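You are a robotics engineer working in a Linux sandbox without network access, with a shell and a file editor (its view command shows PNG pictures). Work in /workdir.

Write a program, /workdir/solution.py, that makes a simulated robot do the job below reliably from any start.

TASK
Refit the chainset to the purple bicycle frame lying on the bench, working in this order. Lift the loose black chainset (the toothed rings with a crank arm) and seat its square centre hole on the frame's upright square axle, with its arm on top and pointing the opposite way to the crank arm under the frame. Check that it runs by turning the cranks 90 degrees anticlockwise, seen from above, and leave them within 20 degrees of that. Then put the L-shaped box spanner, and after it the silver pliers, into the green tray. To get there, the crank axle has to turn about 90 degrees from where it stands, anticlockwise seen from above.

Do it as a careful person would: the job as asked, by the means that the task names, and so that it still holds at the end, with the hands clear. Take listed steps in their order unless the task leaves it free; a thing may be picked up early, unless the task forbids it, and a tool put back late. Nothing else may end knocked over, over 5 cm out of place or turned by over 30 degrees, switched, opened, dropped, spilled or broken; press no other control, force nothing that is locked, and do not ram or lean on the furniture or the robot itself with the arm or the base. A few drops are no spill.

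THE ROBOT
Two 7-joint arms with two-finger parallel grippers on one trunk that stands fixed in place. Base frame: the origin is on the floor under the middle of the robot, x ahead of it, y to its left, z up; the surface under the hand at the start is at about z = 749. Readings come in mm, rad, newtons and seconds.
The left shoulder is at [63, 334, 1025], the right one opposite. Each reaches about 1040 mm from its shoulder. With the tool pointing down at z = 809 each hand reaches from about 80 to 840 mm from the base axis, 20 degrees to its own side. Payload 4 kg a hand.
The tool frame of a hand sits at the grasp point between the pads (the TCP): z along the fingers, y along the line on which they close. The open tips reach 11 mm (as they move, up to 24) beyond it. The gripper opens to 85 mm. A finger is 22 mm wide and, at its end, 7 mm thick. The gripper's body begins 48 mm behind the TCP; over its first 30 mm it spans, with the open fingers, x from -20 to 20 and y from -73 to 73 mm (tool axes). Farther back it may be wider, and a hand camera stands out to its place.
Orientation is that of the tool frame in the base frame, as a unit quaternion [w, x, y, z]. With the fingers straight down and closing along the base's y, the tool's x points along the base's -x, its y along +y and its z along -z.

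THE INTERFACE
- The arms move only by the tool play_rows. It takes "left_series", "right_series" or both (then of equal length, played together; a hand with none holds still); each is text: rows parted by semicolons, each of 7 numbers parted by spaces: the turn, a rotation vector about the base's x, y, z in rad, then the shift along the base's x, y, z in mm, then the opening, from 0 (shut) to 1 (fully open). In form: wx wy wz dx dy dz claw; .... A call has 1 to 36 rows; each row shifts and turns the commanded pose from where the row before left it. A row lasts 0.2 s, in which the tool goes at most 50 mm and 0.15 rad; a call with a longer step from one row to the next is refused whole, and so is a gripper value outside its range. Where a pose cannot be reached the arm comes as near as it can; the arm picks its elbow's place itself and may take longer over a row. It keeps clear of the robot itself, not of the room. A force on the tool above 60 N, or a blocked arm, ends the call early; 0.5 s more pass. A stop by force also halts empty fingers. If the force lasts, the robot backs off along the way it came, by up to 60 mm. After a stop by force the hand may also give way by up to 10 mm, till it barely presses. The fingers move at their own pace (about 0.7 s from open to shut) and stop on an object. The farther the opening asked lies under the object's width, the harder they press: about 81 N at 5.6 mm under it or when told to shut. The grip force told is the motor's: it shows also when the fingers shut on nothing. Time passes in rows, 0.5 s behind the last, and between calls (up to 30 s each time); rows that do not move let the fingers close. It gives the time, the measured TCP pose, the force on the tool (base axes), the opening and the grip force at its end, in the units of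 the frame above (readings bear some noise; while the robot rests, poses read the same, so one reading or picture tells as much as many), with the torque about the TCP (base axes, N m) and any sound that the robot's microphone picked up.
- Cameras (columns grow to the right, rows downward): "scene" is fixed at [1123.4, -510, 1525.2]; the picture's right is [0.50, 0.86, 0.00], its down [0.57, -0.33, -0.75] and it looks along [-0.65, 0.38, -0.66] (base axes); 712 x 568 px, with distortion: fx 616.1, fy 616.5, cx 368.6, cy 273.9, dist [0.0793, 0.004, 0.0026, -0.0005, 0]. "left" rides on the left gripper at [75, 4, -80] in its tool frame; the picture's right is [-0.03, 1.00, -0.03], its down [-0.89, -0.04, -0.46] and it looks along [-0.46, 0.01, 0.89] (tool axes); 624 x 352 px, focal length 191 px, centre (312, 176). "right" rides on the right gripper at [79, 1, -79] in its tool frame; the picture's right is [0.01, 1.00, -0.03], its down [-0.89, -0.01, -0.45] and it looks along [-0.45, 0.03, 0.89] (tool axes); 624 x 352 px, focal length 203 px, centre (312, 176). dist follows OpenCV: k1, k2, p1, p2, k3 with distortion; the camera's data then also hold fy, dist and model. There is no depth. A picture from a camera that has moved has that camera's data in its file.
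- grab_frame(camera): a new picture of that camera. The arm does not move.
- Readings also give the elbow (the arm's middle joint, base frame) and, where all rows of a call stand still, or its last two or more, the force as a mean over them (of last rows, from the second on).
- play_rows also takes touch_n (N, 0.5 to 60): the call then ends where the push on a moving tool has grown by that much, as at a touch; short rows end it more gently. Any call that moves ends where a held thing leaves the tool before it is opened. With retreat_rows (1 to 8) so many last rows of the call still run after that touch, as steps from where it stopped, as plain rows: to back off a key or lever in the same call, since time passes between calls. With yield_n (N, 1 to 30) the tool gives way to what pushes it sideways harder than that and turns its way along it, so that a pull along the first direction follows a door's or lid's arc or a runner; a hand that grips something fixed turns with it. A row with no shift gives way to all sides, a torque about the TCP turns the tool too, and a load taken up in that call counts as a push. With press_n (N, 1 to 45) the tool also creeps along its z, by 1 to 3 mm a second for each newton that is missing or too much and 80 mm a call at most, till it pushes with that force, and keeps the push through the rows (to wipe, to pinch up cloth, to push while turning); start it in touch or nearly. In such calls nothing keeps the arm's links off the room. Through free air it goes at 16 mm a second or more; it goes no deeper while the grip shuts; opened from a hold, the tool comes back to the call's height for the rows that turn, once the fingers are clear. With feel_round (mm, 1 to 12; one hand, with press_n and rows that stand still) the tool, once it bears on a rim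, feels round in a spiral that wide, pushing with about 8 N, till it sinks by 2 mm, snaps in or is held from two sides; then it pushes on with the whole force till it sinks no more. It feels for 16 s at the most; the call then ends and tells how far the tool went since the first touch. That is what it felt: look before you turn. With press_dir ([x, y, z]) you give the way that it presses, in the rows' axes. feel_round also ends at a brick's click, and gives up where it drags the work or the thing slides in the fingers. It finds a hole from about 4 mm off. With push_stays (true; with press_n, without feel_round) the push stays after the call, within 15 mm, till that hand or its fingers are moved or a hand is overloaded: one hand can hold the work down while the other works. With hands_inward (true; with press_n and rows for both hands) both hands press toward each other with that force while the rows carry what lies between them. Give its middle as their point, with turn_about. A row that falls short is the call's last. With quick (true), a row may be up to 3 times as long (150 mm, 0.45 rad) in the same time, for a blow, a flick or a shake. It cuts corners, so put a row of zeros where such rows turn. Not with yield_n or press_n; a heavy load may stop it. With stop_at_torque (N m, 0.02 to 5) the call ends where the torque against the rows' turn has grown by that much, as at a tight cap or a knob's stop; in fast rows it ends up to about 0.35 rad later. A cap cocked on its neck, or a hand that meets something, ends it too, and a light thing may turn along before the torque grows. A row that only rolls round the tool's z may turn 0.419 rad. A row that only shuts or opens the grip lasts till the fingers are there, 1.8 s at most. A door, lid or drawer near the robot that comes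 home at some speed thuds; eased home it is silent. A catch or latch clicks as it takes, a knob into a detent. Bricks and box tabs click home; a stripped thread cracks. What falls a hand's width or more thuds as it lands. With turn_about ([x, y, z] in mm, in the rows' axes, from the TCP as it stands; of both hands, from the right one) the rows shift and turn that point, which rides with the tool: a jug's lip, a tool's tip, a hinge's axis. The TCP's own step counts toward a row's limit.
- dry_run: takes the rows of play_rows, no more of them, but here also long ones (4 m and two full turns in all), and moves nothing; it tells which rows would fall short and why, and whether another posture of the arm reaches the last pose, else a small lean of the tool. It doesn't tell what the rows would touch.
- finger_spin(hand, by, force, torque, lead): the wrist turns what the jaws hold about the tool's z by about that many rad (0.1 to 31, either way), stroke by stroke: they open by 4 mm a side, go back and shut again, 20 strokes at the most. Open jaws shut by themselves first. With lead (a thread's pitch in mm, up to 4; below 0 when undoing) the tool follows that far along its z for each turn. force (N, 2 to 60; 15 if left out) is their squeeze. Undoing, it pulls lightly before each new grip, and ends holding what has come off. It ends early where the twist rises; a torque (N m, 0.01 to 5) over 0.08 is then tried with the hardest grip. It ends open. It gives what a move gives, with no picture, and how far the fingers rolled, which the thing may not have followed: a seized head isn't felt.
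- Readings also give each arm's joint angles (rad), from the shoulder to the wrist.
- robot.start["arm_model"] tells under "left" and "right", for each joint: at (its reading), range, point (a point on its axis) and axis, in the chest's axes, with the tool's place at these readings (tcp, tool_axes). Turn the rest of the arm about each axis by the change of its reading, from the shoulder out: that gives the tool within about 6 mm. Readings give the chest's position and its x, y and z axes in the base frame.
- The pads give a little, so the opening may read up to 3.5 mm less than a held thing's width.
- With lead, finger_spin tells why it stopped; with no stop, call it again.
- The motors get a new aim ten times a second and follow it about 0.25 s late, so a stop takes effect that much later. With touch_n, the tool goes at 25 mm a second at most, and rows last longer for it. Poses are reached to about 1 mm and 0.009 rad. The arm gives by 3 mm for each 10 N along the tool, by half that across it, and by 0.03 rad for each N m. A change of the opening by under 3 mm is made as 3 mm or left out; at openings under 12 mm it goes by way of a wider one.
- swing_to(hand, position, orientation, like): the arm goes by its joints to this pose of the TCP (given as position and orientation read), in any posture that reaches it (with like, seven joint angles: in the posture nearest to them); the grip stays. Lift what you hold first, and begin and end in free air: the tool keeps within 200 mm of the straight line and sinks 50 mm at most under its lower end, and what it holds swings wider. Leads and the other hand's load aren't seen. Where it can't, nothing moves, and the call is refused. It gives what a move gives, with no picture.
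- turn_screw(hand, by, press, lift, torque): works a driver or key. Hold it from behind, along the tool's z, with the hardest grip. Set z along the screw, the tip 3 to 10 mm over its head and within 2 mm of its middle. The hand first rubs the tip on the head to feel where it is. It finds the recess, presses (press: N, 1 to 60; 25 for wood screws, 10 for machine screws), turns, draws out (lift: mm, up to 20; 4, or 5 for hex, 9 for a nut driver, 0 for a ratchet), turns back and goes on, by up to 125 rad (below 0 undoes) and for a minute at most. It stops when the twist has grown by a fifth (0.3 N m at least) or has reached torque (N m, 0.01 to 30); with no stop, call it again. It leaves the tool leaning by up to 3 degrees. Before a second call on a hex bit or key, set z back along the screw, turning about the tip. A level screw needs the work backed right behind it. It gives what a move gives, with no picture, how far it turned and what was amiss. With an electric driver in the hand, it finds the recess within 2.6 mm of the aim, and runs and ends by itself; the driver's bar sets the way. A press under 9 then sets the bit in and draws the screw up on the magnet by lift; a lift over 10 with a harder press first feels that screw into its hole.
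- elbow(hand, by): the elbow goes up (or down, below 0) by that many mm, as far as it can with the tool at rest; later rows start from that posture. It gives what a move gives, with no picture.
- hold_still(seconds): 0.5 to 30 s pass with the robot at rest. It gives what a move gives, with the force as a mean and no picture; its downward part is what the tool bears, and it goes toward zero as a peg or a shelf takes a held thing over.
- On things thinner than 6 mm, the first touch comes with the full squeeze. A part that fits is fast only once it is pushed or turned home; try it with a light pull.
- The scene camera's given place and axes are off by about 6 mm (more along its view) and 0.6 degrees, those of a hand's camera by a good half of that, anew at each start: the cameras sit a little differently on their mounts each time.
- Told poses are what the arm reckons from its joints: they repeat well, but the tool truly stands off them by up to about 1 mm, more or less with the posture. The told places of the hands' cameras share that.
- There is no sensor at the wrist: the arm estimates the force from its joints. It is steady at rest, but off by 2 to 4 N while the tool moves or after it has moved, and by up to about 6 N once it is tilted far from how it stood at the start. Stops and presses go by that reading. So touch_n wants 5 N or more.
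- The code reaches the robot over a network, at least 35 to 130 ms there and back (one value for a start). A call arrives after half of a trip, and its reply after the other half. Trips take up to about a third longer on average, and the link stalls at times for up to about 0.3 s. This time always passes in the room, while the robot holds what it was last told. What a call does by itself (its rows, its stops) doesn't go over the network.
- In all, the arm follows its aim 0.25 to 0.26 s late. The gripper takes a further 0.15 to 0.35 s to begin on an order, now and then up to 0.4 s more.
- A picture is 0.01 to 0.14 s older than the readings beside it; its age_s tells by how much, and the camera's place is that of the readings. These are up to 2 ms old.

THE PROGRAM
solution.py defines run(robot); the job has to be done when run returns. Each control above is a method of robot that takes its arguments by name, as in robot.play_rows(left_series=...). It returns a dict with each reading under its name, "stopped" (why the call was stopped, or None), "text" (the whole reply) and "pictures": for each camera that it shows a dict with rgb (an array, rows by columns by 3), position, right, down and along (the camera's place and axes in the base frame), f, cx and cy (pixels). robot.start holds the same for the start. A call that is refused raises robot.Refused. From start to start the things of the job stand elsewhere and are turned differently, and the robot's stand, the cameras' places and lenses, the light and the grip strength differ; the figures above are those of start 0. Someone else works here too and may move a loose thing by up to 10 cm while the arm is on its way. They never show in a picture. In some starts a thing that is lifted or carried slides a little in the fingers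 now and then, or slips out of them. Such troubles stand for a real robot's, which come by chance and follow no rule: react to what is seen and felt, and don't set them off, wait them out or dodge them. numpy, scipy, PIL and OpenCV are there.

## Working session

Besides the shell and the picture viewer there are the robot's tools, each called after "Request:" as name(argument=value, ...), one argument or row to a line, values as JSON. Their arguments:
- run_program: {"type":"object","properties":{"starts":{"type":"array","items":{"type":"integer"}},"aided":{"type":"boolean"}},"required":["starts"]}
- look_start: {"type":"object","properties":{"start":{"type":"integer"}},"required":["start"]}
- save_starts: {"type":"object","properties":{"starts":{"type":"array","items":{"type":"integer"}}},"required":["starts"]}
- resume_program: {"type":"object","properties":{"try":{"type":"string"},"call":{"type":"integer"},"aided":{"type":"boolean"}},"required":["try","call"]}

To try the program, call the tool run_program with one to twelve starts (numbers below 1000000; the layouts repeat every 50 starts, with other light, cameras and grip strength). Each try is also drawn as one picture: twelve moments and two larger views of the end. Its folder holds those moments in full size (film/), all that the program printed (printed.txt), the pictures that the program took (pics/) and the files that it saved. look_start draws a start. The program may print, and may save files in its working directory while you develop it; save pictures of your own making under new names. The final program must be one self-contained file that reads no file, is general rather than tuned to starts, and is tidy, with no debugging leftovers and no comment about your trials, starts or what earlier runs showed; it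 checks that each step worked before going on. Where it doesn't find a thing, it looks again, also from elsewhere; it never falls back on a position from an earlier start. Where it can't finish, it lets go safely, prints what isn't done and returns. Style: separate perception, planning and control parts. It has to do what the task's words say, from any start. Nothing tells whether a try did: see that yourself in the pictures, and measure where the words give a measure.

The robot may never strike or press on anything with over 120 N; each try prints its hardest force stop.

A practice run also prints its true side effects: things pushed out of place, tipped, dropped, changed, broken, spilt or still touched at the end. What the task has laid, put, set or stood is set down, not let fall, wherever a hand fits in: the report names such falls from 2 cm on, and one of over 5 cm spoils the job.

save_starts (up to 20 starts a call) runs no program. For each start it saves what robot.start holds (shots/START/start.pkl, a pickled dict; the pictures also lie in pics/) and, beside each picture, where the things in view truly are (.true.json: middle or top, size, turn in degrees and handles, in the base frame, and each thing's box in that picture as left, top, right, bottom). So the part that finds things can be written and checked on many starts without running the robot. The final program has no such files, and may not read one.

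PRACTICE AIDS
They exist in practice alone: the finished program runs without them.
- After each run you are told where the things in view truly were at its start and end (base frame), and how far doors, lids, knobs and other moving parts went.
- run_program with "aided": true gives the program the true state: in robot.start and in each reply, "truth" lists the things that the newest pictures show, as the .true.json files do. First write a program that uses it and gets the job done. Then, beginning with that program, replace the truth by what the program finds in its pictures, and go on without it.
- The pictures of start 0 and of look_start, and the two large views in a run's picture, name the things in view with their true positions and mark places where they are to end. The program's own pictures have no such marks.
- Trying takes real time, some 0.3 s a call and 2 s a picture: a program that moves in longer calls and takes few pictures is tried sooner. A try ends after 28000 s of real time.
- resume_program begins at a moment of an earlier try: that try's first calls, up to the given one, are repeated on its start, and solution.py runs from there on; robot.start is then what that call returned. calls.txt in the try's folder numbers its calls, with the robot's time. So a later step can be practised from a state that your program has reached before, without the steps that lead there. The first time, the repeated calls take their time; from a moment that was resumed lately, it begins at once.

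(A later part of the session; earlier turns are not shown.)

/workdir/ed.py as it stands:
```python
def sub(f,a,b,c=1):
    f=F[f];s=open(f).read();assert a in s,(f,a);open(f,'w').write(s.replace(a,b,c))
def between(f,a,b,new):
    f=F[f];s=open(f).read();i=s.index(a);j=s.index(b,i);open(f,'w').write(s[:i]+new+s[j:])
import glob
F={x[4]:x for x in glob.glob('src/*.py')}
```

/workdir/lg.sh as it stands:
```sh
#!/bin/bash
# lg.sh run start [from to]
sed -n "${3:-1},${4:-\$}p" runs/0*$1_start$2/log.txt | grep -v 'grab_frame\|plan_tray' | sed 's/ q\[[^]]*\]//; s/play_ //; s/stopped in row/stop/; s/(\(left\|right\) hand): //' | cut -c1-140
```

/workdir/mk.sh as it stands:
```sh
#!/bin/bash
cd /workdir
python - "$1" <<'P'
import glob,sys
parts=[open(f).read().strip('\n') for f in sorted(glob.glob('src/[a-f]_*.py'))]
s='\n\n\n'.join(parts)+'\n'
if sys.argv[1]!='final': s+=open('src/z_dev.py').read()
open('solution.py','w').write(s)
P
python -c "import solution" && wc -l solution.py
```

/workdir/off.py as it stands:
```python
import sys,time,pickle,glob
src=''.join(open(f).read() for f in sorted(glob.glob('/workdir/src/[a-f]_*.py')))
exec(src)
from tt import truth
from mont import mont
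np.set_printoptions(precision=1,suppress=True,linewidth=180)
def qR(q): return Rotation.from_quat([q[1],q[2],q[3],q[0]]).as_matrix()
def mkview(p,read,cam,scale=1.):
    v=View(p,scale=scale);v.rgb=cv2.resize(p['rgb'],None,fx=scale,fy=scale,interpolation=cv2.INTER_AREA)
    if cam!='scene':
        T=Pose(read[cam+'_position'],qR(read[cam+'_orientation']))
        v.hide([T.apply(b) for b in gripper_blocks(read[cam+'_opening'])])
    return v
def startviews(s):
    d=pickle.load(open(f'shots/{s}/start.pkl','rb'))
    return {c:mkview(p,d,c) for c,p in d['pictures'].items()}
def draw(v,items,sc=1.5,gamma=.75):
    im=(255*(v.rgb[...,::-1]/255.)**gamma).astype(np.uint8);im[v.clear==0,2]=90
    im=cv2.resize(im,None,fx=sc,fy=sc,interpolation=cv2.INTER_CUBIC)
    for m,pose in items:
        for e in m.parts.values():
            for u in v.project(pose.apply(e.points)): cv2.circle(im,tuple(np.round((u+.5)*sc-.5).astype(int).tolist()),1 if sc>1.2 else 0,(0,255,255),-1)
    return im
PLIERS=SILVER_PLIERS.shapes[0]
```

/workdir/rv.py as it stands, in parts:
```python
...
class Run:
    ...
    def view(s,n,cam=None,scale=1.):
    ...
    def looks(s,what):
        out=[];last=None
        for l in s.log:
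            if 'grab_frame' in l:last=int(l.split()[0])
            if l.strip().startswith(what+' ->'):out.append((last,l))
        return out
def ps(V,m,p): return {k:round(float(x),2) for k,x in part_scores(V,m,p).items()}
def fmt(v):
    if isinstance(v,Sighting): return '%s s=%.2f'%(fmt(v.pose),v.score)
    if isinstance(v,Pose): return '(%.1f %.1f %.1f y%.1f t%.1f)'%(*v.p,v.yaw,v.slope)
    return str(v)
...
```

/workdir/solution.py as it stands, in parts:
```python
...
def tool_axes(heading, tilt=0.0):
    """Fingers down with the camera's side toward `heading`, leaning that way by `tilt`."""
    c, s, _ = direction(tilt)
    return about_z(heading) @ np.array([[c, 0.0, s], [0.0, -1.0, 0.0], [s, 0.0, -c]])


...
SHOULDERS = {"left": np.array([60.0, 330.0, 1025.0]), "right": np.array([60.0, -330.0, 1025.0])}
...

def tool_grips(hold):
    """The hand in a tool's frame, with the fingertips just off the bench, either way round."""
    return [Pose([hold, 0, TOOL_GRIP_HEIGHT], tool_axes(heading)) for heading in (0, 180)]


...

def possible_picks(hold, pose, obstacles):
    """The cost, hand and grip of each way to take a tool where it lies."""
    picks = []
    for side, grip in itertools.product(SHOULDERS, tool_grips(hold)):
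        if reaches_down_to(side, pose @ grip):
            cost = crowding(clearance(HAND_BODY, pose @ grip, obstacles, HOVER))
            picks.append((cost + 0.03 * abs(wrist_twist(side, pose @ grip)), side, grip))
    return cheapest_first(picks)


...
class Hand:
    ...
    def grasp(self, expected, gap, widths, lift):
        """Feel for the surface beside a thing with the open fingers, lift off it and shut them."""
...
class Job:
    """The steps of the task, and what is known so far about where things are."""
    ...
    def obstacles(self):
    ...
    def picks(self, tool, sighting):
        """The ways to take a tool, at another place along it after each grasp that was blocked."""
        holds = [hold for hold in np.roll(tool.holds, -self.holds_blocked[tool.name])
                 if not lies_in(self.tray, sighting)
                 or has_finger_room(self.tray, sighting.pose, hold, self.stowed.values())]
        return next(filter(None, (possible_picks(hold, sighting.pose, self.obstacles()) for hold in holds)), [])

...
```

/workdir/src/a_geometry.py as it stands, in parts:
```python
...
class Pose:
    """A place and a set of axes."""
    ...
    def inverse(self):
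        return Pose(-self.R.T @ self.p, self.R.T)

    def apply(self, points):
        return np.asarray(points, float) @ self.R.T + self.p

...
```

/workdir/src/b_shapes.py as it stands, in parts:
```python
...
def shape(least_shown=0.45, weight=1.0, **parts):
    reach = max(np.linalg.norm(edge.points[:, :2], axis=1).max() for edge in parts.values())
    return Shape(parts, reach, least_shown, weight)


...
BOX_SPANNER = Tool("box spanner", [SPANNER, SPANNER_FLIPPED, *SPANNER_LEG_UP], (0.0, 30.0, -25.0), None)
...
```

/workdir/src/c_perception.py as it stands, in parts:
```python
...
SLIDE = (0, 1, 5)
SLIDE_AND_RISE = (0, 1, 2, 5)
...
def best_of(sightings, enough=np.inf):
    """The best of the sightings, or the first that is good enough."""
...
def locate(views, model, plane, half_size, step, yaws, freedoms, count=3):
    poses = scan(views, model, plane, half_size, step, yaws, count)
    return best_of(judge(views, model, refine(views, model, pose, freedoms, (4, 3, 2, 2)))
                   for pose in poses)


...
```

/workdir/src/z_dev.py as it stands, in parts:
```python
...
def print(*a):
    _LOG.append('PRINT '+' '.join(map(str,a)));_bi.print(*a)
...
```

```bash
cd /workdir && python3 - <<'E'
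from ed import *
sub('d','''def tool_grips(hold):''','''def tool_grips(hold, tilt=0.0):''')
sub('d','''tool_axes(heading)) for heading in (0, 180)]''','''tool_axes(heading, tilt)) for heading in (0, 180)]''')
sub('d','''def possible_picks(hold, pose, obstacles):''','''def possible_picks(hold, pose, obstacles, tilt=0.0):''')
sub('d','''itertools.product(SHOULDERS, tool_grips(hold)):
        if reaches''','''itertools.product(SHOULDERS, tool_grips(hold, tilt)):
        if reaches''')
sub('f','''        """The ways to take a tool, at another place along it after each grasp that was blocked."""''','''        """The ways to take a tool, leaning only if need be, and elsewhere along it after a blocked grasp."""''')
sub('f','''        return next(filter(None, (possible_picks(hold, sighting.pose, self.obstacles()) for hold in holds)), [])''','''        ways = (possible_picks(hold, sighting.pose, self.obstacles(), tilt) for tilt in (0, 20, -20) for hold in holds)
        return next(filter(None, ways), [])''')
E
./mk.sh; cat >> solution.py <<'E'
_picks=Job.picks
def _p(self,tool,s):
    n=self.__dict__.setdefault('_n',Counter())
    if not n[tool.name]:
        r=possible_picks(tool.holds[0],s.pose,self.obstacles(),_TILT[tool.name])
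        if r: return r
    return _picks(self,tool,s)
Job.picks=_p
_gt=Job.grasp_tool
def _g(self,tool,*a):
    _gt(self,tool,*a);self._n[tool.name]+=1
Job.grasp_tool=_g
_TILT={'box spanner':20,'pliers':-20}
E
```

```text
1642 solution.py
```

Request:
run_program(
  starts=[109,113,115,138],
)

```text
start 109: the program ran to its end; ended at 282 s after 134 calls; force stops 0; side effects: none; picture: runs/030_start109/film.png
truly, at the start (base frame, mm): crank axle middle [650.0, -7.0, 815.0], turned to 4.5 degrees (shut 0.0, open 360.0); box spanner middle [286.0, -253.0, 760.0], turned -99.0 degrees; tool tray middle [470.0, 205.0, 767.0], turned 150.0 degrees; pliers middle [341.0, -563.0, 752.0], turned 45.0 degrees; swing arm middle [682.0, 273.0, 851.0], turned to -0.0 degrees (shut 0.0, open 4.0); crank bolt middle [444.0, -47.0, 759.0], turned -90.0 degrees; chainset middle [558.0, -200.0, 821.0], turned -94.0 degrees
truly, at the end (base frame, mm): crank axle middle [691.0, 34.0, 815.0], turned to 96.6 degrees (shut 0.0, open 360.0); box spanner middle [465.0, 195.0, 764.0], turned -30.0 degrees; tool tray middle [470.0, 205.0, 767.0], turned 150.0 degrees; pliers middle [510.0, 212.0, 756.0], turned 62.0 degrees; derailleur cage middle [496.0, 546.0, 873.0], turned to -0.0 degrees (shut 0.0, open 70.0); pedal middle [340.0, -660.0, 758.0], turned 22.0 degrees; bearing cone middle [662.0, -646.0, 754.0], turned 56.0 degrees; pedal platform middle [361.0, -711.0, 758.0], turned to 0.0 degrees (shut 0.0, open 360.0)
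truly, parts that move: crank axle turns from 0 (shut) to 360 (open) degrees: 4.5 at the start, 4.2 to 96.6 on the way, 96.6 at the end; swing arm turns from 0 (shut) to 4 (open) degrees: -0 at the start, -0 to -0 on the way, -0 at the end; pliers handle turns from -6 (shut) to 32 (open) degrees: -0 at the start, -6 to -0 on the way, -6 at the end; pedal platform turns from 0 (shut) to 360 (open) degrees: 0 at the start, 0 to 0 on the way, 0 at the end; derailleur cage turns from 0 (shut) to 70 (open) degrees: -0 at the start, -0 to -0 on the way, -0 at the end; ninth length of chain turns from -100 (shut) to 100 (open) degrees: -0 at the start, -0 to -0 on the way, -0 at the end; tenth length of chain turns from -100 (shut) to 100 (open) degrees: -0 at the start, -0 to -0 on the way, -0 at the end; eighth length of chain turns from -100 (shut) to 100 (open) degrees: 0 at the start, 0 to 0 on the way, 0 at the end
Done: getting the arms ready
Done: seating the chainset
Done: turning the cranks
Done: putting the box spanner into the tray
Done: putting the pliers into the tray

start 113: the program ran to its end; ended at 276 s after 136 calls; force stops 0; side effects: none; picture: runs/030_start113/film.png
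truly, at the start (base frame, mm): crank axle middle [667.0, -49.0, 814.0], turned to 4.5 degrees (shut 0.0, open 360.0); box spanner middle [299.0, -288.0, 759.0], turned -101.0 degrees; tool tray middle [356.0, 48.0, 766.0], turned -99.0 degrees; pliers middle [439.0, -524.0, 751.0], turned -71.0 degrees; chainset middle [567.0, -258.0, 820.0], turned -99.0 degrees; swing arm middle [704.0, 230.0, 849.0], turned to -0.0 degrees (shut 0.0, open 4.0); duct tape middle [557.0, -324.0, 770.0], turned -95.0 degrees; pliers handle middle [445.0, -518.0, 751.0], turned to -0.0 degrees (shut -6.0, open 32.0); crank bolt middle [459.0, -81.0, 758.0], turned -92.0 degrees
truly, at the end (base frame, mm): crank axle middle [709.0, -8.0, 813.0], turned to 97.7 degrees (shut 0.0, open 360.0); box spanner middle [345.0, 50.0, 763.0], turned -99.0 degrees; tool tray middle [356.0, 48.0, 766.0], turned -99.0 degrees; pliers middle [378.0, 17.0, 755.0], turned -8.0 degrees; derailleur cage middle [523.0, 506.0, 872.0], turned to -0.0 degrees (shut 0.0, open 70.0); bearing cone middle [643.0, -707.0, 752.0], turned -54.0 degrees
truly, parts that move: crank axle turns from 0 (shut) to 360 (open) degrees: 4.5 at the start, 4.5 to 97.7 on the way, 97.7 at the end; swing arm turns from 0 (shut) to 4 (open) degrees: -0 at the start, -0 to -0 on the way, -0 at the end; pliers handle turns from -6 (shut) to 32 (open) degrees: -0 at the start, -6 to -0 on the way, -6 at the end; derailleur cage turns from 0 (shut) to 70 (open) degrees: -0 at the start, -0 to -0 on the way, -0 at the end; ninth length of chain turns from -100 (shut) to 100 (open) degrees: -0 at the start, -0 to -0 on the way, -0 at the end; tenth length of chain turns from -100 (shut) to 100 (open) degrees: -0 at the start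, -0 to -0 on the way, -0 at the end; eighth length of chain turns from -100 (shut) to 100 (open) degrees: 0 at the start, 0 to 0 on the way, 0 at the end; eleventh length of chain turns from -100 (shut) to 100 (open) degrees: 0 at the start, 0 to 0 on the way, 0 at the end
Done: getting the arms ready
Done: seating the chainset
Done: turning the cranks
Setback: the tool did not come down where it should
Done: putting the box spanner into the tray
Done: putting the pliers into the tray

start 115: the program ran to its end; ended at 320 s after 150 calls; force stops 0; side effects: none; picture: runs/030_start115/film.png
truly, at the start (base frame, mm): crank axle middle [658.0, 86.0, 813.0], turned to 4.5 degrees (shut 0.0, open 360.0); box spanner middle [327.0, -204.0, 758.0], turned -93.0 degrees; tool tray middle [433.0, 298.0, 766.0], turned -76.0 degrees; pliers middle [520.0, -313.0, 751.0], turned -89.0 degrees; chainset middle [569.0, -137.0, 819.0], turned -108.0 degrees; crank bolt middle [452.0, 27.0, 757.0], turned -85.0 degrees; swing arm middle [655.0, 367.0, 849.0], turned to -0.0 degrees (shut 0.0, open 4.0); duct tape middle [561.0, -203.0, 770.0], turned -106.0 degrees; pliers handle middle [527.0, -309.0, 751.0], turned to -0.0 degrees (shut -6.0, open 32.0)
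truly, at the end (base frame, mm): crank axle middle [694.0, 131.0, 813.0], turned to 96.7 degrees (shut 0.0, open 360.0); box spanner middle [426.0, 287.0, 762.0], turned -76.0 degrees; tool tray middle [433.0, 298.0, 766.0], turned -76.0 degrees; pliers middle [468.0, 263.0, 755.0], turned 16.0 degrees; derailleur cage middle [436.0, 614.0, 871.0], turned to -0.0 degrees (shut 0.0, open 70.0); swing arm middle [655.0, 367.0, 849.0], turned to -0.0 degrees (shut 0.0, open 4.0); pedal middle [454.0, -656.0, 757.0], turned 11.0 degrees; pedal platform middle [464.0, -711.0, 757.0], turned to 0.0 degrees (shut 0.0, open 360.0); spare pedal middle [363.0, -646.0, 757.0], turned -2.0 degrees; spare pedal platform middle [361.0, -701.0, 757.0], turned to 0.0 degrees (shut 0.0, open 360.0); grease brush middle [614.0, -731.0, 752.0], turned -56.0 degrees
truly, parts that move: crank axle turns from 0 (shut) to 360 (open) degrees: 4.5 at the start, 4.5 to 96.7 on the way, 96.7 at the end; swing arm turns from 0 (shut) to 4 (open) degrees: -0 at the start, -0 to -0 on the way, -0 at the end; pliers handle turns from -6 (shut) to 32 (open) degrees: -0 at the start, -6 to -0 on the way, -6 at the end; pedal platform turns from 0 (shut) to 360 (open) degrees: 0 at the start, 0 to 0 on the way, 0 at the end; spare pedal platform turns from 0 (shut) to 360 (open) degrees: 0 at the start, 0 to 0 on the way, 0 at the end; derailleur cage turns from 0 (shut) to 70 (open) degrees: -0 at the start, -0 to -0 on the way, -0 at the end; ninth length of chain turns from -100 (shut) to 100 (open) degrees: -0 at the start, -0 to -0 on the way, -0 at the end; tenth length of chain turns from -100 (shut) to 100 (open) degrees: -0 at the start, -0 to -0 on the way, -0 at the end
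Done: getting the arms ready
Done: seating the chainset
Done: turning the cranks
Setback: the box spanner is no longer where it was seen
Setback: the box spanner is no longer where it was seen
Done: putting the box spanner into the tray
Done: putting the pliers into the tray

start 138: the program ran to its end; ended at 415 s after 211 calls; force stops 1, the hardest at 60 N; side effects: none; picture: runs/030_start138/film.png
truly, at the start (base frame, mm): crank axle middle [664.0, 48.0, 821.0], turned to 4.5 degrees (shut 0.0, open 360.0); box spanner middle [314.0, -218.0, 766.0], turned -97.0 degrees; tool tray middle [501.0, 243.0, 773.0], turned -52.0 degrees; pliers middle [532.0, -420.0, 758.0], turned 43.0 degrees; chainset middle [603.0, -149.0, 827.0], turned -101.0 degrees; duct tape middle [595.0, -224.0, 777.0], turned -99.0 degrees; crank bolt middle [460.0, 2.0, 765.0], turned -87.0 degrees; pliers handle middle [524.0, -417.0, 759.0], turned to -0.0 degrees (shut -6.0, open 32.0); swing arm middle [681.0, 329.0, 856.0], turned to -0.0 degrees (shut 0.0, open 4.0)
truly, at the end (base frame, mm): crank axle middle [703.0, 91.0, 821.0], turned to 96.7 degrees (shut 0.0, open 360.0); box spanner middle [497.0, 235.0, 770.0], turned -51.0 degrees; tool tray middle [501.0, 243.0, 773.0], turned -52.0 degrees; pliers middle [540.0, 236.0, 762.0], turned 40.0 degrees; pedal platform middle [420.0, -673.0, 764.0], turned to 0.0 degrees (shut 0.0, open 360.0); grease brush middle [567.0, -670.0, 759.0], turned -86.0 degrees; pedal middle [379.0, -635.0, 764.0], turned 47.0 degrees; swing arm middle [681.0, 329.0, 856.0], turned to -0.0 degrees (shut 0.0, open 4.0); bearing cone middle [666.0, -601.0, 760.0], turned -70.0 degrees; spare pedal middle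 [324.0, -615.0, 764.0], turned 3.0 degrees; spare pedal platform middle [327.0, -671.0, 764.0], turned to 0.0 degrees (shut 0.0, open 360.0)
truly, parts that move: crank axle turns from 0 (shut) to 360 (open) degrees: 4.5 at the start, 4.5 to 96.8 on the way, 96.7 at the end; pliers handle turns from -6 (shut) to 32 (open) degrees: -0 at the start, -6 to -0 on the way, -6 at the end; swing arm turns from 0 (shut) to 4 (open) degrees: -0 at the start, -0 to -0 on the way, -0 at the end; pedal platform turns from 0 (shut) to 360 (open) degrees: 0 at the start, 0 to 0 on the way, 0 at the end; spare pedal platform turns from 0 (shut) to 360 (open) degrees: 0 at the start, 0 to 0 on the way, 0 at the end; derailleur cage turns from 0 (shut) to 70 (open) degrees: -0 at the start, -0 to -0 on the way, -0 at the end; ninth length of chain turns from -100 (shut) to 100 (open) degrees: -0 at the start, -0 to -0 on the way, -0 at the end; tenth length of chain turns from -100 (shut) to 100 (open) degrees: -0 at the start, -0 to -0 on the way, -0 at the end
Done: getting the arms ready
Done: seating the chainset
Done: turning the cranks
Done: putting the box spanner into the tray
Setback: the fingers shut to 0 mm, which does not fit the thing
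Setback: the right arm fell short of its goal
Setback: the right arm fell short of its goal
Setback: the right arm fell short of its goal
Setback: the fingers shut to 0 mm, which does not fit the thing
Setback: the right arm fell short of its goal
Setback: the right arm fell short of its goal
Setback: the fingers shut to 0 mm, which does not fit the thing
Setback: the right arm fell short of its goal
Done: putting the pliers into the tray
```

```bash
cd /workdir && ./mk.sh; ./lg.sh 30 113 | grep -n "Setback" ; ./lg.sh 30 113 | grep -B22 -A8 "did not come down" | cut -c1-160; echo; ./lg.sh 30 115 | grep -B7 "no longer" | cut -c1-160; echo; sed -n '/Done: putting the box/,$p' runs/030_start138/log.txt | head -75 | cut -c1-200
```

```text
1642 solution.py
80:PRINT Setback: the tool did not come down where it should
    see_chainset_closely -> (667.7 -8.0 935.4 y175.1 t0.3) s=0.85  0.1s
NOTE turned 92.15 [-0.2 -0.5 -0. ]
PRINT Done: turning the cranks
56 t112 l n18  (498.9 560.2 1150.2 y-0.2 t0.5) op85.1 F[-0.6, -1.7, 1.0]  
    see_tray -> (359.7 69.7 745.4 y80.7 t0.0) s=0.80  0.2s
58 t115 l n12  (420.1 129.9 1130.2 y-0.1 t0.5) op85.1 F[0.4, 0.0, 0.1]  
    see_tray -> (355.5 51.0 745.4 y80.9 t0.0) s=0.95  0.2s
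    see_tool -> (284.6 -273.2 745.4 y-101.4 t0.0) s=0.89  2.4s
61 t123 l n9  (370.5 -111.2 1075.0 y0.1 t0.1) op85.1 F[0.0, 0.3, 0.3]  
    see_clutter -> [[  84. -504.  756.    6.]  [  84. -492.  0.0s
    plan_handover_place -> (420.0 -120.0 745.4 y-30.0 t0.0)  0.4s
63 t129 l n23  (283.6 -272.1 830.6 y-101.5 t20.1) op85.1 F[0.1, -0.2, -0.2]  
    see_tool_closely -> (280.4 -272.6 745.4 y-100.9 t0.0) s=0.88  0.6s
65 t130 l n2  (281.1 -273.0 816.5 y-101.0 t20.2) op85.1 F[1.3, -0.4, -1.1]  
66 t132 l n2  (281.3 -272.9 816.3 y-101.0 t20.2) op40.5 F[1.3, -0.5, -1.0]  
67 t136 l n30 {'touch_n': 6} (279.6 -272.9 769.9 y-101.1 t19.7) op40.5 F[0.0, -0.2, -0.5] stop 16 the force on t 
68 t136 l n1  (279.9 -272.5 773.4 y-101.1 t19.8) op40.0 F[-0.5, 0.0, -2.0]  
69 t138 l n2  (279.9 -272.4 773.4 y-101.1 t19.8) op19.6 F[-0.3, 0.1, -1.8]  
70 t142 l n16  (420.6 -120.4 861.2 y-29.5 t20.3) op19.6 F[-0.3, -0.4, -2.2]  
71 t143 l n3  (420.0 -120.1 825.4 y-30.1 t19.8) op19.6 F[0.1, 0.2, -1.3]  
72 t145 l n32 {'touch_n': 8} (420.7 -120.6 812.8 y-30.0 t19.8) op19.6 F[-0.7, -1.0, -0.2] stop 6 the force on th 
73 t146 l n29 {'touch_n': 12} (420.1 -120.3 812.7 y-30.1 t19.8) op19.6 F[-1.6, -0.7, 0.0] stop 3 the force on th 
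PRINT Setback: the tool did not come down where it should
74 t147 l n2  (420.2 -120.4 812.7 y-30.1 t19.8) op19.6 F[-1.6, -0.9, -0.4]  
75 t153 l n28  (279.4 -271.7 813.4 y-101.2 t20.0) op19.6 F[-0.2, -0.4, -3.2]  
76 t157 l n28 {'touch_n': 12} (280.6 -273.6 773.4 y-101.2 t19.8) op19.6 F[0.9, 0.8, -0.4] stop 17 the force on t 
77 t158 l n2  (279.8 -273.2 773.5 y-101.1 t19.7) op35.2 F[0.8, -0.8, -1.0]  
78 t160 l n4  (280.2 -273.3 864.0 y-101.1 t19.7) op35.2 F[1.0, -0.4, -1.3]  
79 t162 l n2  (279.9 -272.9 863.4 y-101.1 t19.7) op85.1 F[1.3, -0.9, -0.8]  
80 t163 r n2  (500.6 -559.3 1150.2 y0.0 t0.4) op85.1 F[-1.1, 2.0, -0.4]  
81 t168 l n23  (420.9 110.6 1129.7 y0.1 t0.1) op85.1 F[-0.1, -0.8, -0.1]  

79 t163 r n4  (400.1 -39.7 864.0 y-59.9 t19.9) op35.6 F[-0.5, 0.7, -1.8]  
80 t164 r n2  (400.1 -39.7 863.8 y-59.9 t20.0) op85.1 F[-0.5, 0.6, -1.8]  
    see_tool_closely -> (399.9 -39.3 745.5 y-59.6 t0.0) s=0.86  0.6s
82 t172 r n20  (499.8 -560.9 1150.0 y0.1 t0.2) op85.1 F[0.8, 0.7, -1.6]  
83 t177 l n23  (399.9 -39.1 830.7 y-59.6 t0.2) op85.1 F[0.9, 0.9, 0.2]  
    rejected (400.1 -37.6 745.5 y-59.3 t0.0) s=0.39
    see_tool_closely -> None  0.6s
PRINT Setback: the box spanner is no longer where it was seen
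--
    rejected (400.3 147.0 748.5 y-173.3 t0.0) s=0.24
    see_tool_in_tray -> None  0.9s
90 t189 l n7  (500.3 149.4 1119.8 y0.0 t0.2) op85.1 F[0.5, 1.4, -2.0]  
    see_tool -> (402.4 -37.1 745.5 y-59.4 t0.0) s=0.85  2.4s
92 t198 l n16  (402.7 -36.8 830.8 y-59.3 t0.2) op85.1 F[-0.7, -0.6, 0.2]  
    rejected (401.5 -40.4 745.5 y-59.0 t0.0) s=0.39
    see_tool_closely -> None  0.6s
PRINT Setback: the box spanner is no longer where it was seen

PRINT Done: putting the box spanner into the tray
95 t198 play_ l n14  (500.8 302.3 1130.3 y-0.2 t0.3) op85.2 F[-2.2, 0.6, -1.1] q[27, 19, 35, 71, -11, 94, 7]  
96 grab_frame {'camera': 'left'}
    see_tray -> (502.7 242.7 752.1 y128.8 t0.0) s=0.96  0.2s
97 grab_frame {'camera': 'right'}
    see_tool -> (507.7 -394.8 752.1 y128.5 t0.0) s=0.93  0.5s
    plan_tray_place -> [0.02 (522.2 258.4 755.1 y128.8 t0.0)]  0.2s
    plan_tray_place -> [19.20 (559.7 211.6 755.1 y-51.2 t0.0)]  0.2s
    plan_tray_place -> [97.10 (475.7 236.4 755.1 y128.8 t0.0)]  0.1s
    plan_tray_place -> [103.55 (464.3 242.6 755.1 y128.8 t0.0)]  0.1s
98 t202 play_ l n8  (500.9 561.0 1149.3 y0.1 t0.2) op85.2 F[-1.7, -0.4, -1.1] q[-9, 29, 39, 54, -18, 102, 40]  
99 t203 play_ l n1  (500.8 560.5 1149.6 y0.1 t0.2) op85.2 F[-1.9, -0.2, -1.0] q[-8, 28, 39, 54, -18, 102, 40]  
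100 t205 swing l n1  (500.0 560.4 1150.3 y0.1 t0.3) op85.2 F[-0.2, -1.1, 0.1] q[-27, 26, 1, 53, -1, 101, 28]  
101 t208 play_ r n13  (483.9 -118.1 1082.6 y0.1 t0.2) op85.2 F[1.3, 0.8, -0.3] q[24, 23, -3, 72, 1, 86, -27]  
102 grab_frame {'camera': 'right'}
    see_clutter -> [[ 192. -432.  756.    6.]  [ 192. -420.  0.0s
    plan_handover_place -> (400.0 -220.0 752.1 y-90.0 t0.0)  0.6s
103 t213 play_ r n16  (520.0 -410.3 837.2 y-51.6 t20.2) op85.2 F[1.4, 0.2, 0.7] q[-12, 46, 10, 82, -18, 72, -23]  
104 grab_frame {'camera': 'right'}
    see_tool_closely -> (508.8 -393.5 752.1 y128.5 t0.0) s=0.95  0.1s
105 t214 play_ r n2  (521.5 -409.0 822.3 y-51.6 t19.5) op85.2 F[2.7, 0.5, -0.4] q[-12, 47, 10, 83, -19, 69, -23]  
106 t216 play_ r n2  (521.5 -409.0 822.5 y-51.5 t19.5) op42.0 F[2.6, 0.5, -0.6] q[-12, 47, 10, 83, -19, 69, -23]  
107 t220 play_ r n30 {'touch_n': 6} (521.7 -409.4 778.0 y-51.6 t20.3) op42.0 F[2.7, -0.8, 0.0] q[-12, 51, 9, 83, -20, 65, -21] stopped in row 15 (right hand): the force on  
108 t220 play_ r n1  (521.7 -409.2 781.0 y-51.7 t20.3) op42.0 F[3.1, 0.0, -0.7] q[-12, 51, 9, 83, -20, 65, -21]  
109 t222 play_ r n2  (523.8 -410.1 788.9 y-51.7 t20.0) op0.0 F[2.4, 0.2, 11.2] q[-12, 50, 9, 83, -20, 65, -21]  
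PRINT Setback: the fingers shut to 0 mm, which does not fit the thing
110 t223 play_ l n2  (499.9 560.5 1150.0 y0.1 t0.2) op85.2 F[-1.6, -0.7, -0.1] q[-27, 26, 1, 53, -1, 101, 28]  
111 t224 play_ r n2  (523.8 -410.1 788.9 y-51.7 t20.0) op0.0 F[2.5, 0.2, 11.2] q[-12, 50, 9, 83, -20, 65, -21]  
112 t226 play_ r n2  (523.7 -410.0 789.0 y-51.7 t20.0) op16.0 F[2.7, 1.0, -1.6] q[-12, 50, 9, 83, -20, 65, -21]  
113 t228 play_ r n4  (521.9 -409.0 871.8 y-51.8 t20.2) op16.0 F[3.4, 0.0, -0.9] q[-12, 43, 10, 80, -18, 76, -25]  
114 t229 play_ r n2  (522.7 -410.4 878.5 y-51.7 t19.9) op16.0 F[3.9, -0.3, -0.9] q[-12, 43, 10, 80, -18, 76, -24]  
115 t231 play_ r n2  (522.7 -410.4 878.3 y-51.7 t20.0) op85.2 F[3.9, -0.2, -0.8] q[-12, 43, 10, 80, -18, 76, -24]  
116 t233 play_ r n17  (523.2 -410.5 1144.3 y-51.7 t19.9) op85.2 F[2.0, 0.2, -1.1] q[-24, 37, -19, 41, -3, 118, -45]  
PRINT Setback: the right arm fell short of its goal
117 t234 play_ l n2  (500.2 560.2 1150.1 y0.1 t0.2) op85.2 F[-1.0, -0.3, -0.3] q[-27, 26, 1, 53, -1, 101, 28]  
118 t236 play_ r n2  (523.3 -410.4 1144.2 y-51.7 t20.0) op85.2 F[1.9, 0.2, -0.9] q[-24, 37, -19, 41, -3, 118, -45]  
119 t236 play_ r n11  (522.9 -410.8 1147.1 y-51.5 t19.6) op85.2 F[1.8, -0.3, -0.7] q[-26, 37, -23, 41, -1, 117, -47]  
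PRINT Setback: the right arm fell short of its goal
120 t237 play_ l n2  (500.2 560.3 1150.1 y0.1 t0.2) op85.2 F[-0.9, -0.1, -0.4] q[-27, 26, 1, 53, -1, 101, 28]  
121 t238 play_ r n2  (522.9 -410.6 1147.1 y-51.5 t19.7) op85.2 F[1.9, -0.3, -0.7] q[-26, 37, -23, 41, -1, 117, -47]  
122 t240 play_ r n11  (522.5 -412.0 1151.2 y-51.4 t19.4) op85.2 F[1.9, -0.1, -0.5] q[-25, 36, -20, 41, -3, 118, -45]  
PRINT Setback: the right arm fell short of its goal
123 t241 play_ l n2  (500.2 560.2 1150.0 y0.1 t0.2) op85.2 F[-1.1, -0.2, -0.8] q[-27, 26, 1, 53, -1, 101, 28]  
124 t242 play_ r n2  (522.5 -412.1 1151.1 y-51.4 t19.4) op85.2 F[1.8, -0.1, -0.5] q[-25, 36, -20, 41, -3, 118, -45]  
125 t244 play_ r n11  (500.1 -559.6 1149.7 y-0.2 t0.2) op85.2 F[2.0, 1.1, 0.5] q[-39, 28, -24, 52, 11, 101, 20]  
126 t247 play_ l n8  (501.9 302.7 1130.8 y0.1 t0.0) op85.2 F[-1.2, -0.1, -0.1] q[0, 18, -5, 69, 2, 93, -5]  
127 grab_frame {'camera': 'left'}
    see_tray -> (502.5 242.9 752.1 y128.8 t0.0) s=0.97  0.2s
128 grab_frame {'camera': 'right'}
    see_tool -> (508.7 -393.7 752.1 y128.7 t0.0) s=0.93  2.0s
    plan_tray_place -> [0.00 (522.0 258.5 755.1 y128.8 t0.0)]  0.2s
    plan_tray_place -> [19.03 (559.5 211.7 755.1 y-51.2 t0.0)]  0.2s
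    plan_tray_place -> [97.09 (475.5 236.6 755.1 y128.8 t0.0)]  0.1s
    plan_tray_place -> [103.30 (464.0 242.8 755.1 y128.8 t0.0)]  0.1s
129 t252 play_ l n8  (500.9 560.6 1148.7 y0.1 t0.0) op85.2 F[-0.1, -0.6, -1.2] q[-27, 27, 2, 53, -1, 100, 28]  
130 t256 play_ r n13  (483.5 -117.7 1082.2 y0.2 t0.1) op85.2 F[2.3, 0.6, 0.1] q[7, 26, -33, 71, 14, 87, -38]  
131 grab_frame {'camera': 'right'}
    see_clutter -> [[ 192. -432.  756.    6.]  [ 192. -420.  0.0s
    plan_handover_place -> (400.0 -220.0 752.1 y-90.0 t0.0)  0.6s
132 t260 play_ r n16  (521.8 -408.7 837.2 y-51.3 t20.0) op85.2 F[2.0, 0.4, 0.0] q[-26, 47, -17, 81, 0, 69, -38]  
133 grab_frame {'camera': 'right'}
    see_tool_closely -> (509.7 -392.8 752.1 y128.6 t0.0) s=0.95  0.4s
134 t262 play_ r n2  (522.1 -408.9 822.7 y-51.1 t19.8) op85.2 F[1.4, 0.1, 0.3] q[-26, 48, -16, 82, 0, 67, -38]  
135 t263 play_ r n2  (522.1 -408.9 822.9 y-51.2 t19.7) op43.2 F[1.3, 0.1, 0.3] q[-26, 48, -16, 82, 0, 67, -38]  
136 t267 play_ r n30 {'touch_n': 6} (522.1 -407.8 778.0 y-51.8 t20.1) op43.2 F[2.1, -0.2, 0.6] q[-26, 53, -17, 83, 2, 62, -39] stopped in row 15 (right hand): the force on  
137 t268 play_ r n1  (522.5 -407.7 780.8 y-51.8 t20.1) op43.2 F[2.1, 0.3, -0.2] q[-26, 52, -17, 83, 2, 62, -39]  
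138 t270 play_ r n2  (525.5 -409.9 788.9 y-51.8 t19.8) op0.0 F[3.5, -1.0, 5.8] q[-27, 52, -17, 82, 2, 63, -39] stopped in row 2 (right hand): the force on t 
PRINT Setback: the fingers shut to 0 mm, which does not fit the thing
139 t271 play_ l n2  (500.8 560.4 1149.1 y0.1 t0.0) op85.2 F[-0.6, 0.1, -1.4] q[-27, 27, 2, 53, -1, 100, 28]  
140 t272 play_ r n2  (525.0 -409.5 788.9 y-51.8 t20.0) op0.0 F[3.9, -0.9, 2.7] q[-27, 52, -17, 82, 2, 64, -39]  
141 t273 play_ r n2  (524.0 -409.2 787.7 y-51.8 t20.0) op16.0 F[3.0, 1.1, 0.1] q[-27, 52, -17, 82, 2, 63, -39]  
142 t275 play_ r n4  (524.5 -409.2 878.1 y-51.8 t19.9) op16.0 F[1.7, -0.2, -0.2] q[-27, 44, -17, 78, 0, 74, -39]  
143 t277 play_ r n2  (524.5 -409.2 877.8 y-51.8 t20.0) op85.2 F[1.7, -0.2, -0.3] q[-27, 45, -17, 78, 0, 75, -39]  
144 t279 play_ r n17  (523.5 -410.0 1142.4 y-51.8 t19.8) op85.2 F[2.5, 0.6, -0.7] q[-25, 37, -22, 41, -1, 118, -46]  
PRINT Setback: the right arm fell short of its goal
```

```bash
cd /workdir && cat > t1.py <<'E'
from rv import *
r=Run(30,115);args=pickle.load(open(r.dir+'/args.pkl','rb'));ims=[]
for c,l in r.looks('see_tool_closely')[1:5]:
    v=r.view(c,scale=.5);a=[x for x in args if x[0]==c][0];ex=Pose(*a[2][2])
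    s=best_of(locate([v],m,ex,(110,110),2,range(-45,46,3),fr,2) for m in BOX_SPANNER.shapes for fr in (SLIDE,SLIDE_AND_RISE))
    print(c,fmt(s),ps([v],s.shape,s.pose));ims.append(draw(r.view(c),[(s.shape,s.pose)],1.2))
    if len(ims)==2: ims.append(cv2.cvtColor(cv2.resize(np.clip(128+v.channels['cool']*60,0,255).astype(np.uint8),ims[0].shape[1::-1]),cv2.COLOR_GRAY2BGR))
ims=ims[:4]
cv2.imwrite('v/a.png',np.vstack([np.hstack(ims[:2]),np.hstack(ims[2:])]))
E
python3 t1.py; ./lg.sh 30 115 | grep -A22 "no longer" | tail -22 | cut -c1-160
```

```text
81 (399.9 -39.3 745.5 y-59.6 t0.0) s=0.86 {'shaft': 0.9, 'socket': 0.94, 'bend': 0.82, 'leg': 0.87}
84 (400.1 -37.6 745.5 y-59.3 t0.0) s=0.39 {'shaft': 0.86, 'socket': 0.0, 'bend': 0.84, 'leg': 0.9}
93 (402.2 -41.7 749.0 y-59.0 t0.0) s=0.39 {'shaft': 0.86, 'socket': 0.0, 'bend': 0.86, 'leg': 0.91}
100 (400.3 -38.2 745.5 y-59.4 t0.0) s=0.70 {'shaft': 0.84, 'socket': 0.56, 'bend': 0.85, 'leg': 0.92}
94 t199 l n2  (402.7 -36.8 830.8 y-59.3 t0.3) op85.1 F[-0.7, -0.7, 0.0]  
95 t200 r n2  (499.8 -560.3 1149.8 y0.1 t0.2) op85.1 F[0.4, -0.6, -1.2]  
96 t204 l n17  (433.3 360.1 1130.0 y0.0 t0.3) op85.1 F[0.5, 0.5, 0.8]  
    see_tray -> (433.4 300.1 745.5 y104.4 t0.0) s=0.99  0.2s
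    see_tool -> (401.2 -48.6 745.5 y-59.9 t0.0) s=0.69  2.3s
99 t213 l n18  (400.9 -49.5 830.5 y-60.0 t0.2) op85.1 F[1.7, 0.7, 0.4]  
    see_tool_closely -> (400.3 -38.2 745.5 y-59.4 t0.0) s=0.70  0.6s
101 t214 l n2  (401.1 -37.4 816.2 y-59.5 t0.3) op85.1 F[0.9, 1.4, 0.4]  
102 t216 l n2  (401.0 -37.6 816.2 y-59.5 t0.3) op40.5 F[1.0, 1.5, 0.3]  
103 t220 l n30 {'touch_n': 6} (400.5 -38.6 768.5 y-59.4 t0.2) op40.5 F[0.7, 2.5, 0.6] stop 17 the force on t 
104 t221 l n1  (400.4 -38.4 771.4 y-59.4 t0.3) op40.5 F[0.9, 1.9, -0.3]  
105 t222 l n2  (400.4 -38.4 771.4 y-59.4 t0.3) op19.6 F[0.9, 1.9, -0.1]  
106 t226 l n17  (403.4 292.5 864.6 y-75.3 t0.2) op19.6 F[0.7, 1.6, -2.7]  
    see_tray_closely -> (432.7 299.9 745.5 y104.4 t0.0) s=0.89  0.1s
108 t228 l n3  (403.2 291.9 828.7 y-75.8 t0.2) op19.6 F[-0.5, 1.2, -3.1]  
109 t232 l n32 {'touch_n': 8} (404.3 292.2 775.7 y-75.7 t0.1) op19.1 F[-0.3, -0.5, -1.7] stop 18 the force on t 
110 t233 l n2  (403.5 293.1 775.5 y-75.7 t0.2) op35.6 F[0.1, -0.5, 0.9]  
111 t235 l n4  (402.8 292.7 865.6 y-75.7 t0.2) op35.6 F[0.7, 0.2, -1.2]  
112 t236 l n2  (403.2 292.2 865.5 y-75.7 t0.1) op85.1 F[0.5, 0.3, -1.4]  
    see_tool_closely -> (405.4 295.2 748.5 y-76.1 t0.0) s=0.59  0.6s
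PRINT Done: putting the box spanner into the tray
114 t241 l n17  (433.4 361.3 1129.8 y0.1 t0.3) op85.1 F[0.4, 0.7, -0.7]  
```

View /workdir/v/a.png

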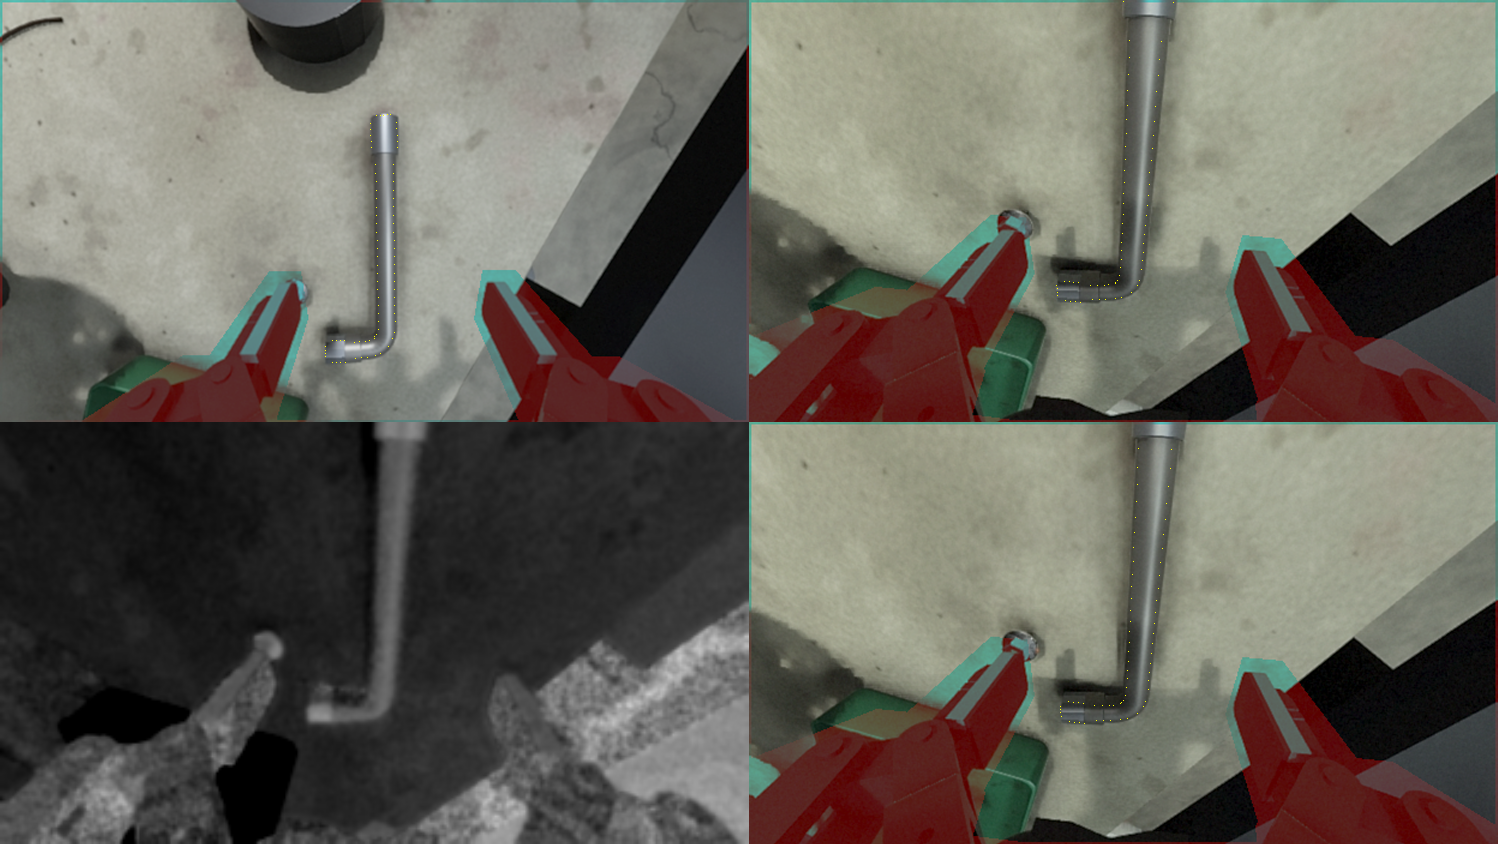

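```bash
cd /workdir && cat > t7.py <<'E'
from rv import *
out=[]
for d in sorted(glob.glob('runs/0*_start*')):
    try: r=pickle.load(open(d+'/rec.pkl','rb'))[0][3]
    except Exception: continue
    for c in ('left','right'):
        p=r['pictures'].get(c)
        if not p: continue
        T=Pose(r[c+'_position'],qR(r[c+'_orientation']));o=T.inverse().apply(p['position']);ray=T.R.T@(np.array(p['along'])-np.array(p['down'])*(p['cy']-5)/p['f'])
        out.append((round(o[0]+ray[0]/ray[2]*(70-o[2])),round(p['f']),d.split('start')[1],c,o.round().tolist()))
out=sorted(set((a,b,c,d,tuple(e)) for a,b,c,d,e in out));print(len(out),*out[:12],*out[-3:],sep='\n')
E
python3 t7.py
```

```text
130
(93, 236, '29', 'right', (79.0, -5.0, -84.0))
(95, 238, '38', 'left', (77.0, 2.0, -86.0))
(96, 236, '115', 'left', (79.0, 4.0, -82.0))
(97, 216, '23', 'left', (77.0, 1.0, -79.0))
(97, 236, '16', 'left', (80.0, -3.0, -85.0))
(97, 236, '73', 'right', (80.0, 2.0, -80.0))
(98, 228, '109', 'left', (76.0, -5.0, -81.0))
(100, 220, '5', 'right', (81.0, -3.0, -80.0))
(101, 221, '72', 'left', (75.0, -2.0, -80.0))
(102, 210, '25', 'left', (74.0, 6.0, -81.0))
(103, 236, '15', 'left', (78.0, 5.0, -87.0))
(104, 197, '35', 'right', (76.0, 3.0, -79.0))
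(138, 195, '25', 'right', (81.0, 2.0, -85.0))
(138, 196, '135', 'right', (81.0, 4.0, -84.0))
(140, 197, '11', 'right', (86.0, 5.0, -83.0))
```

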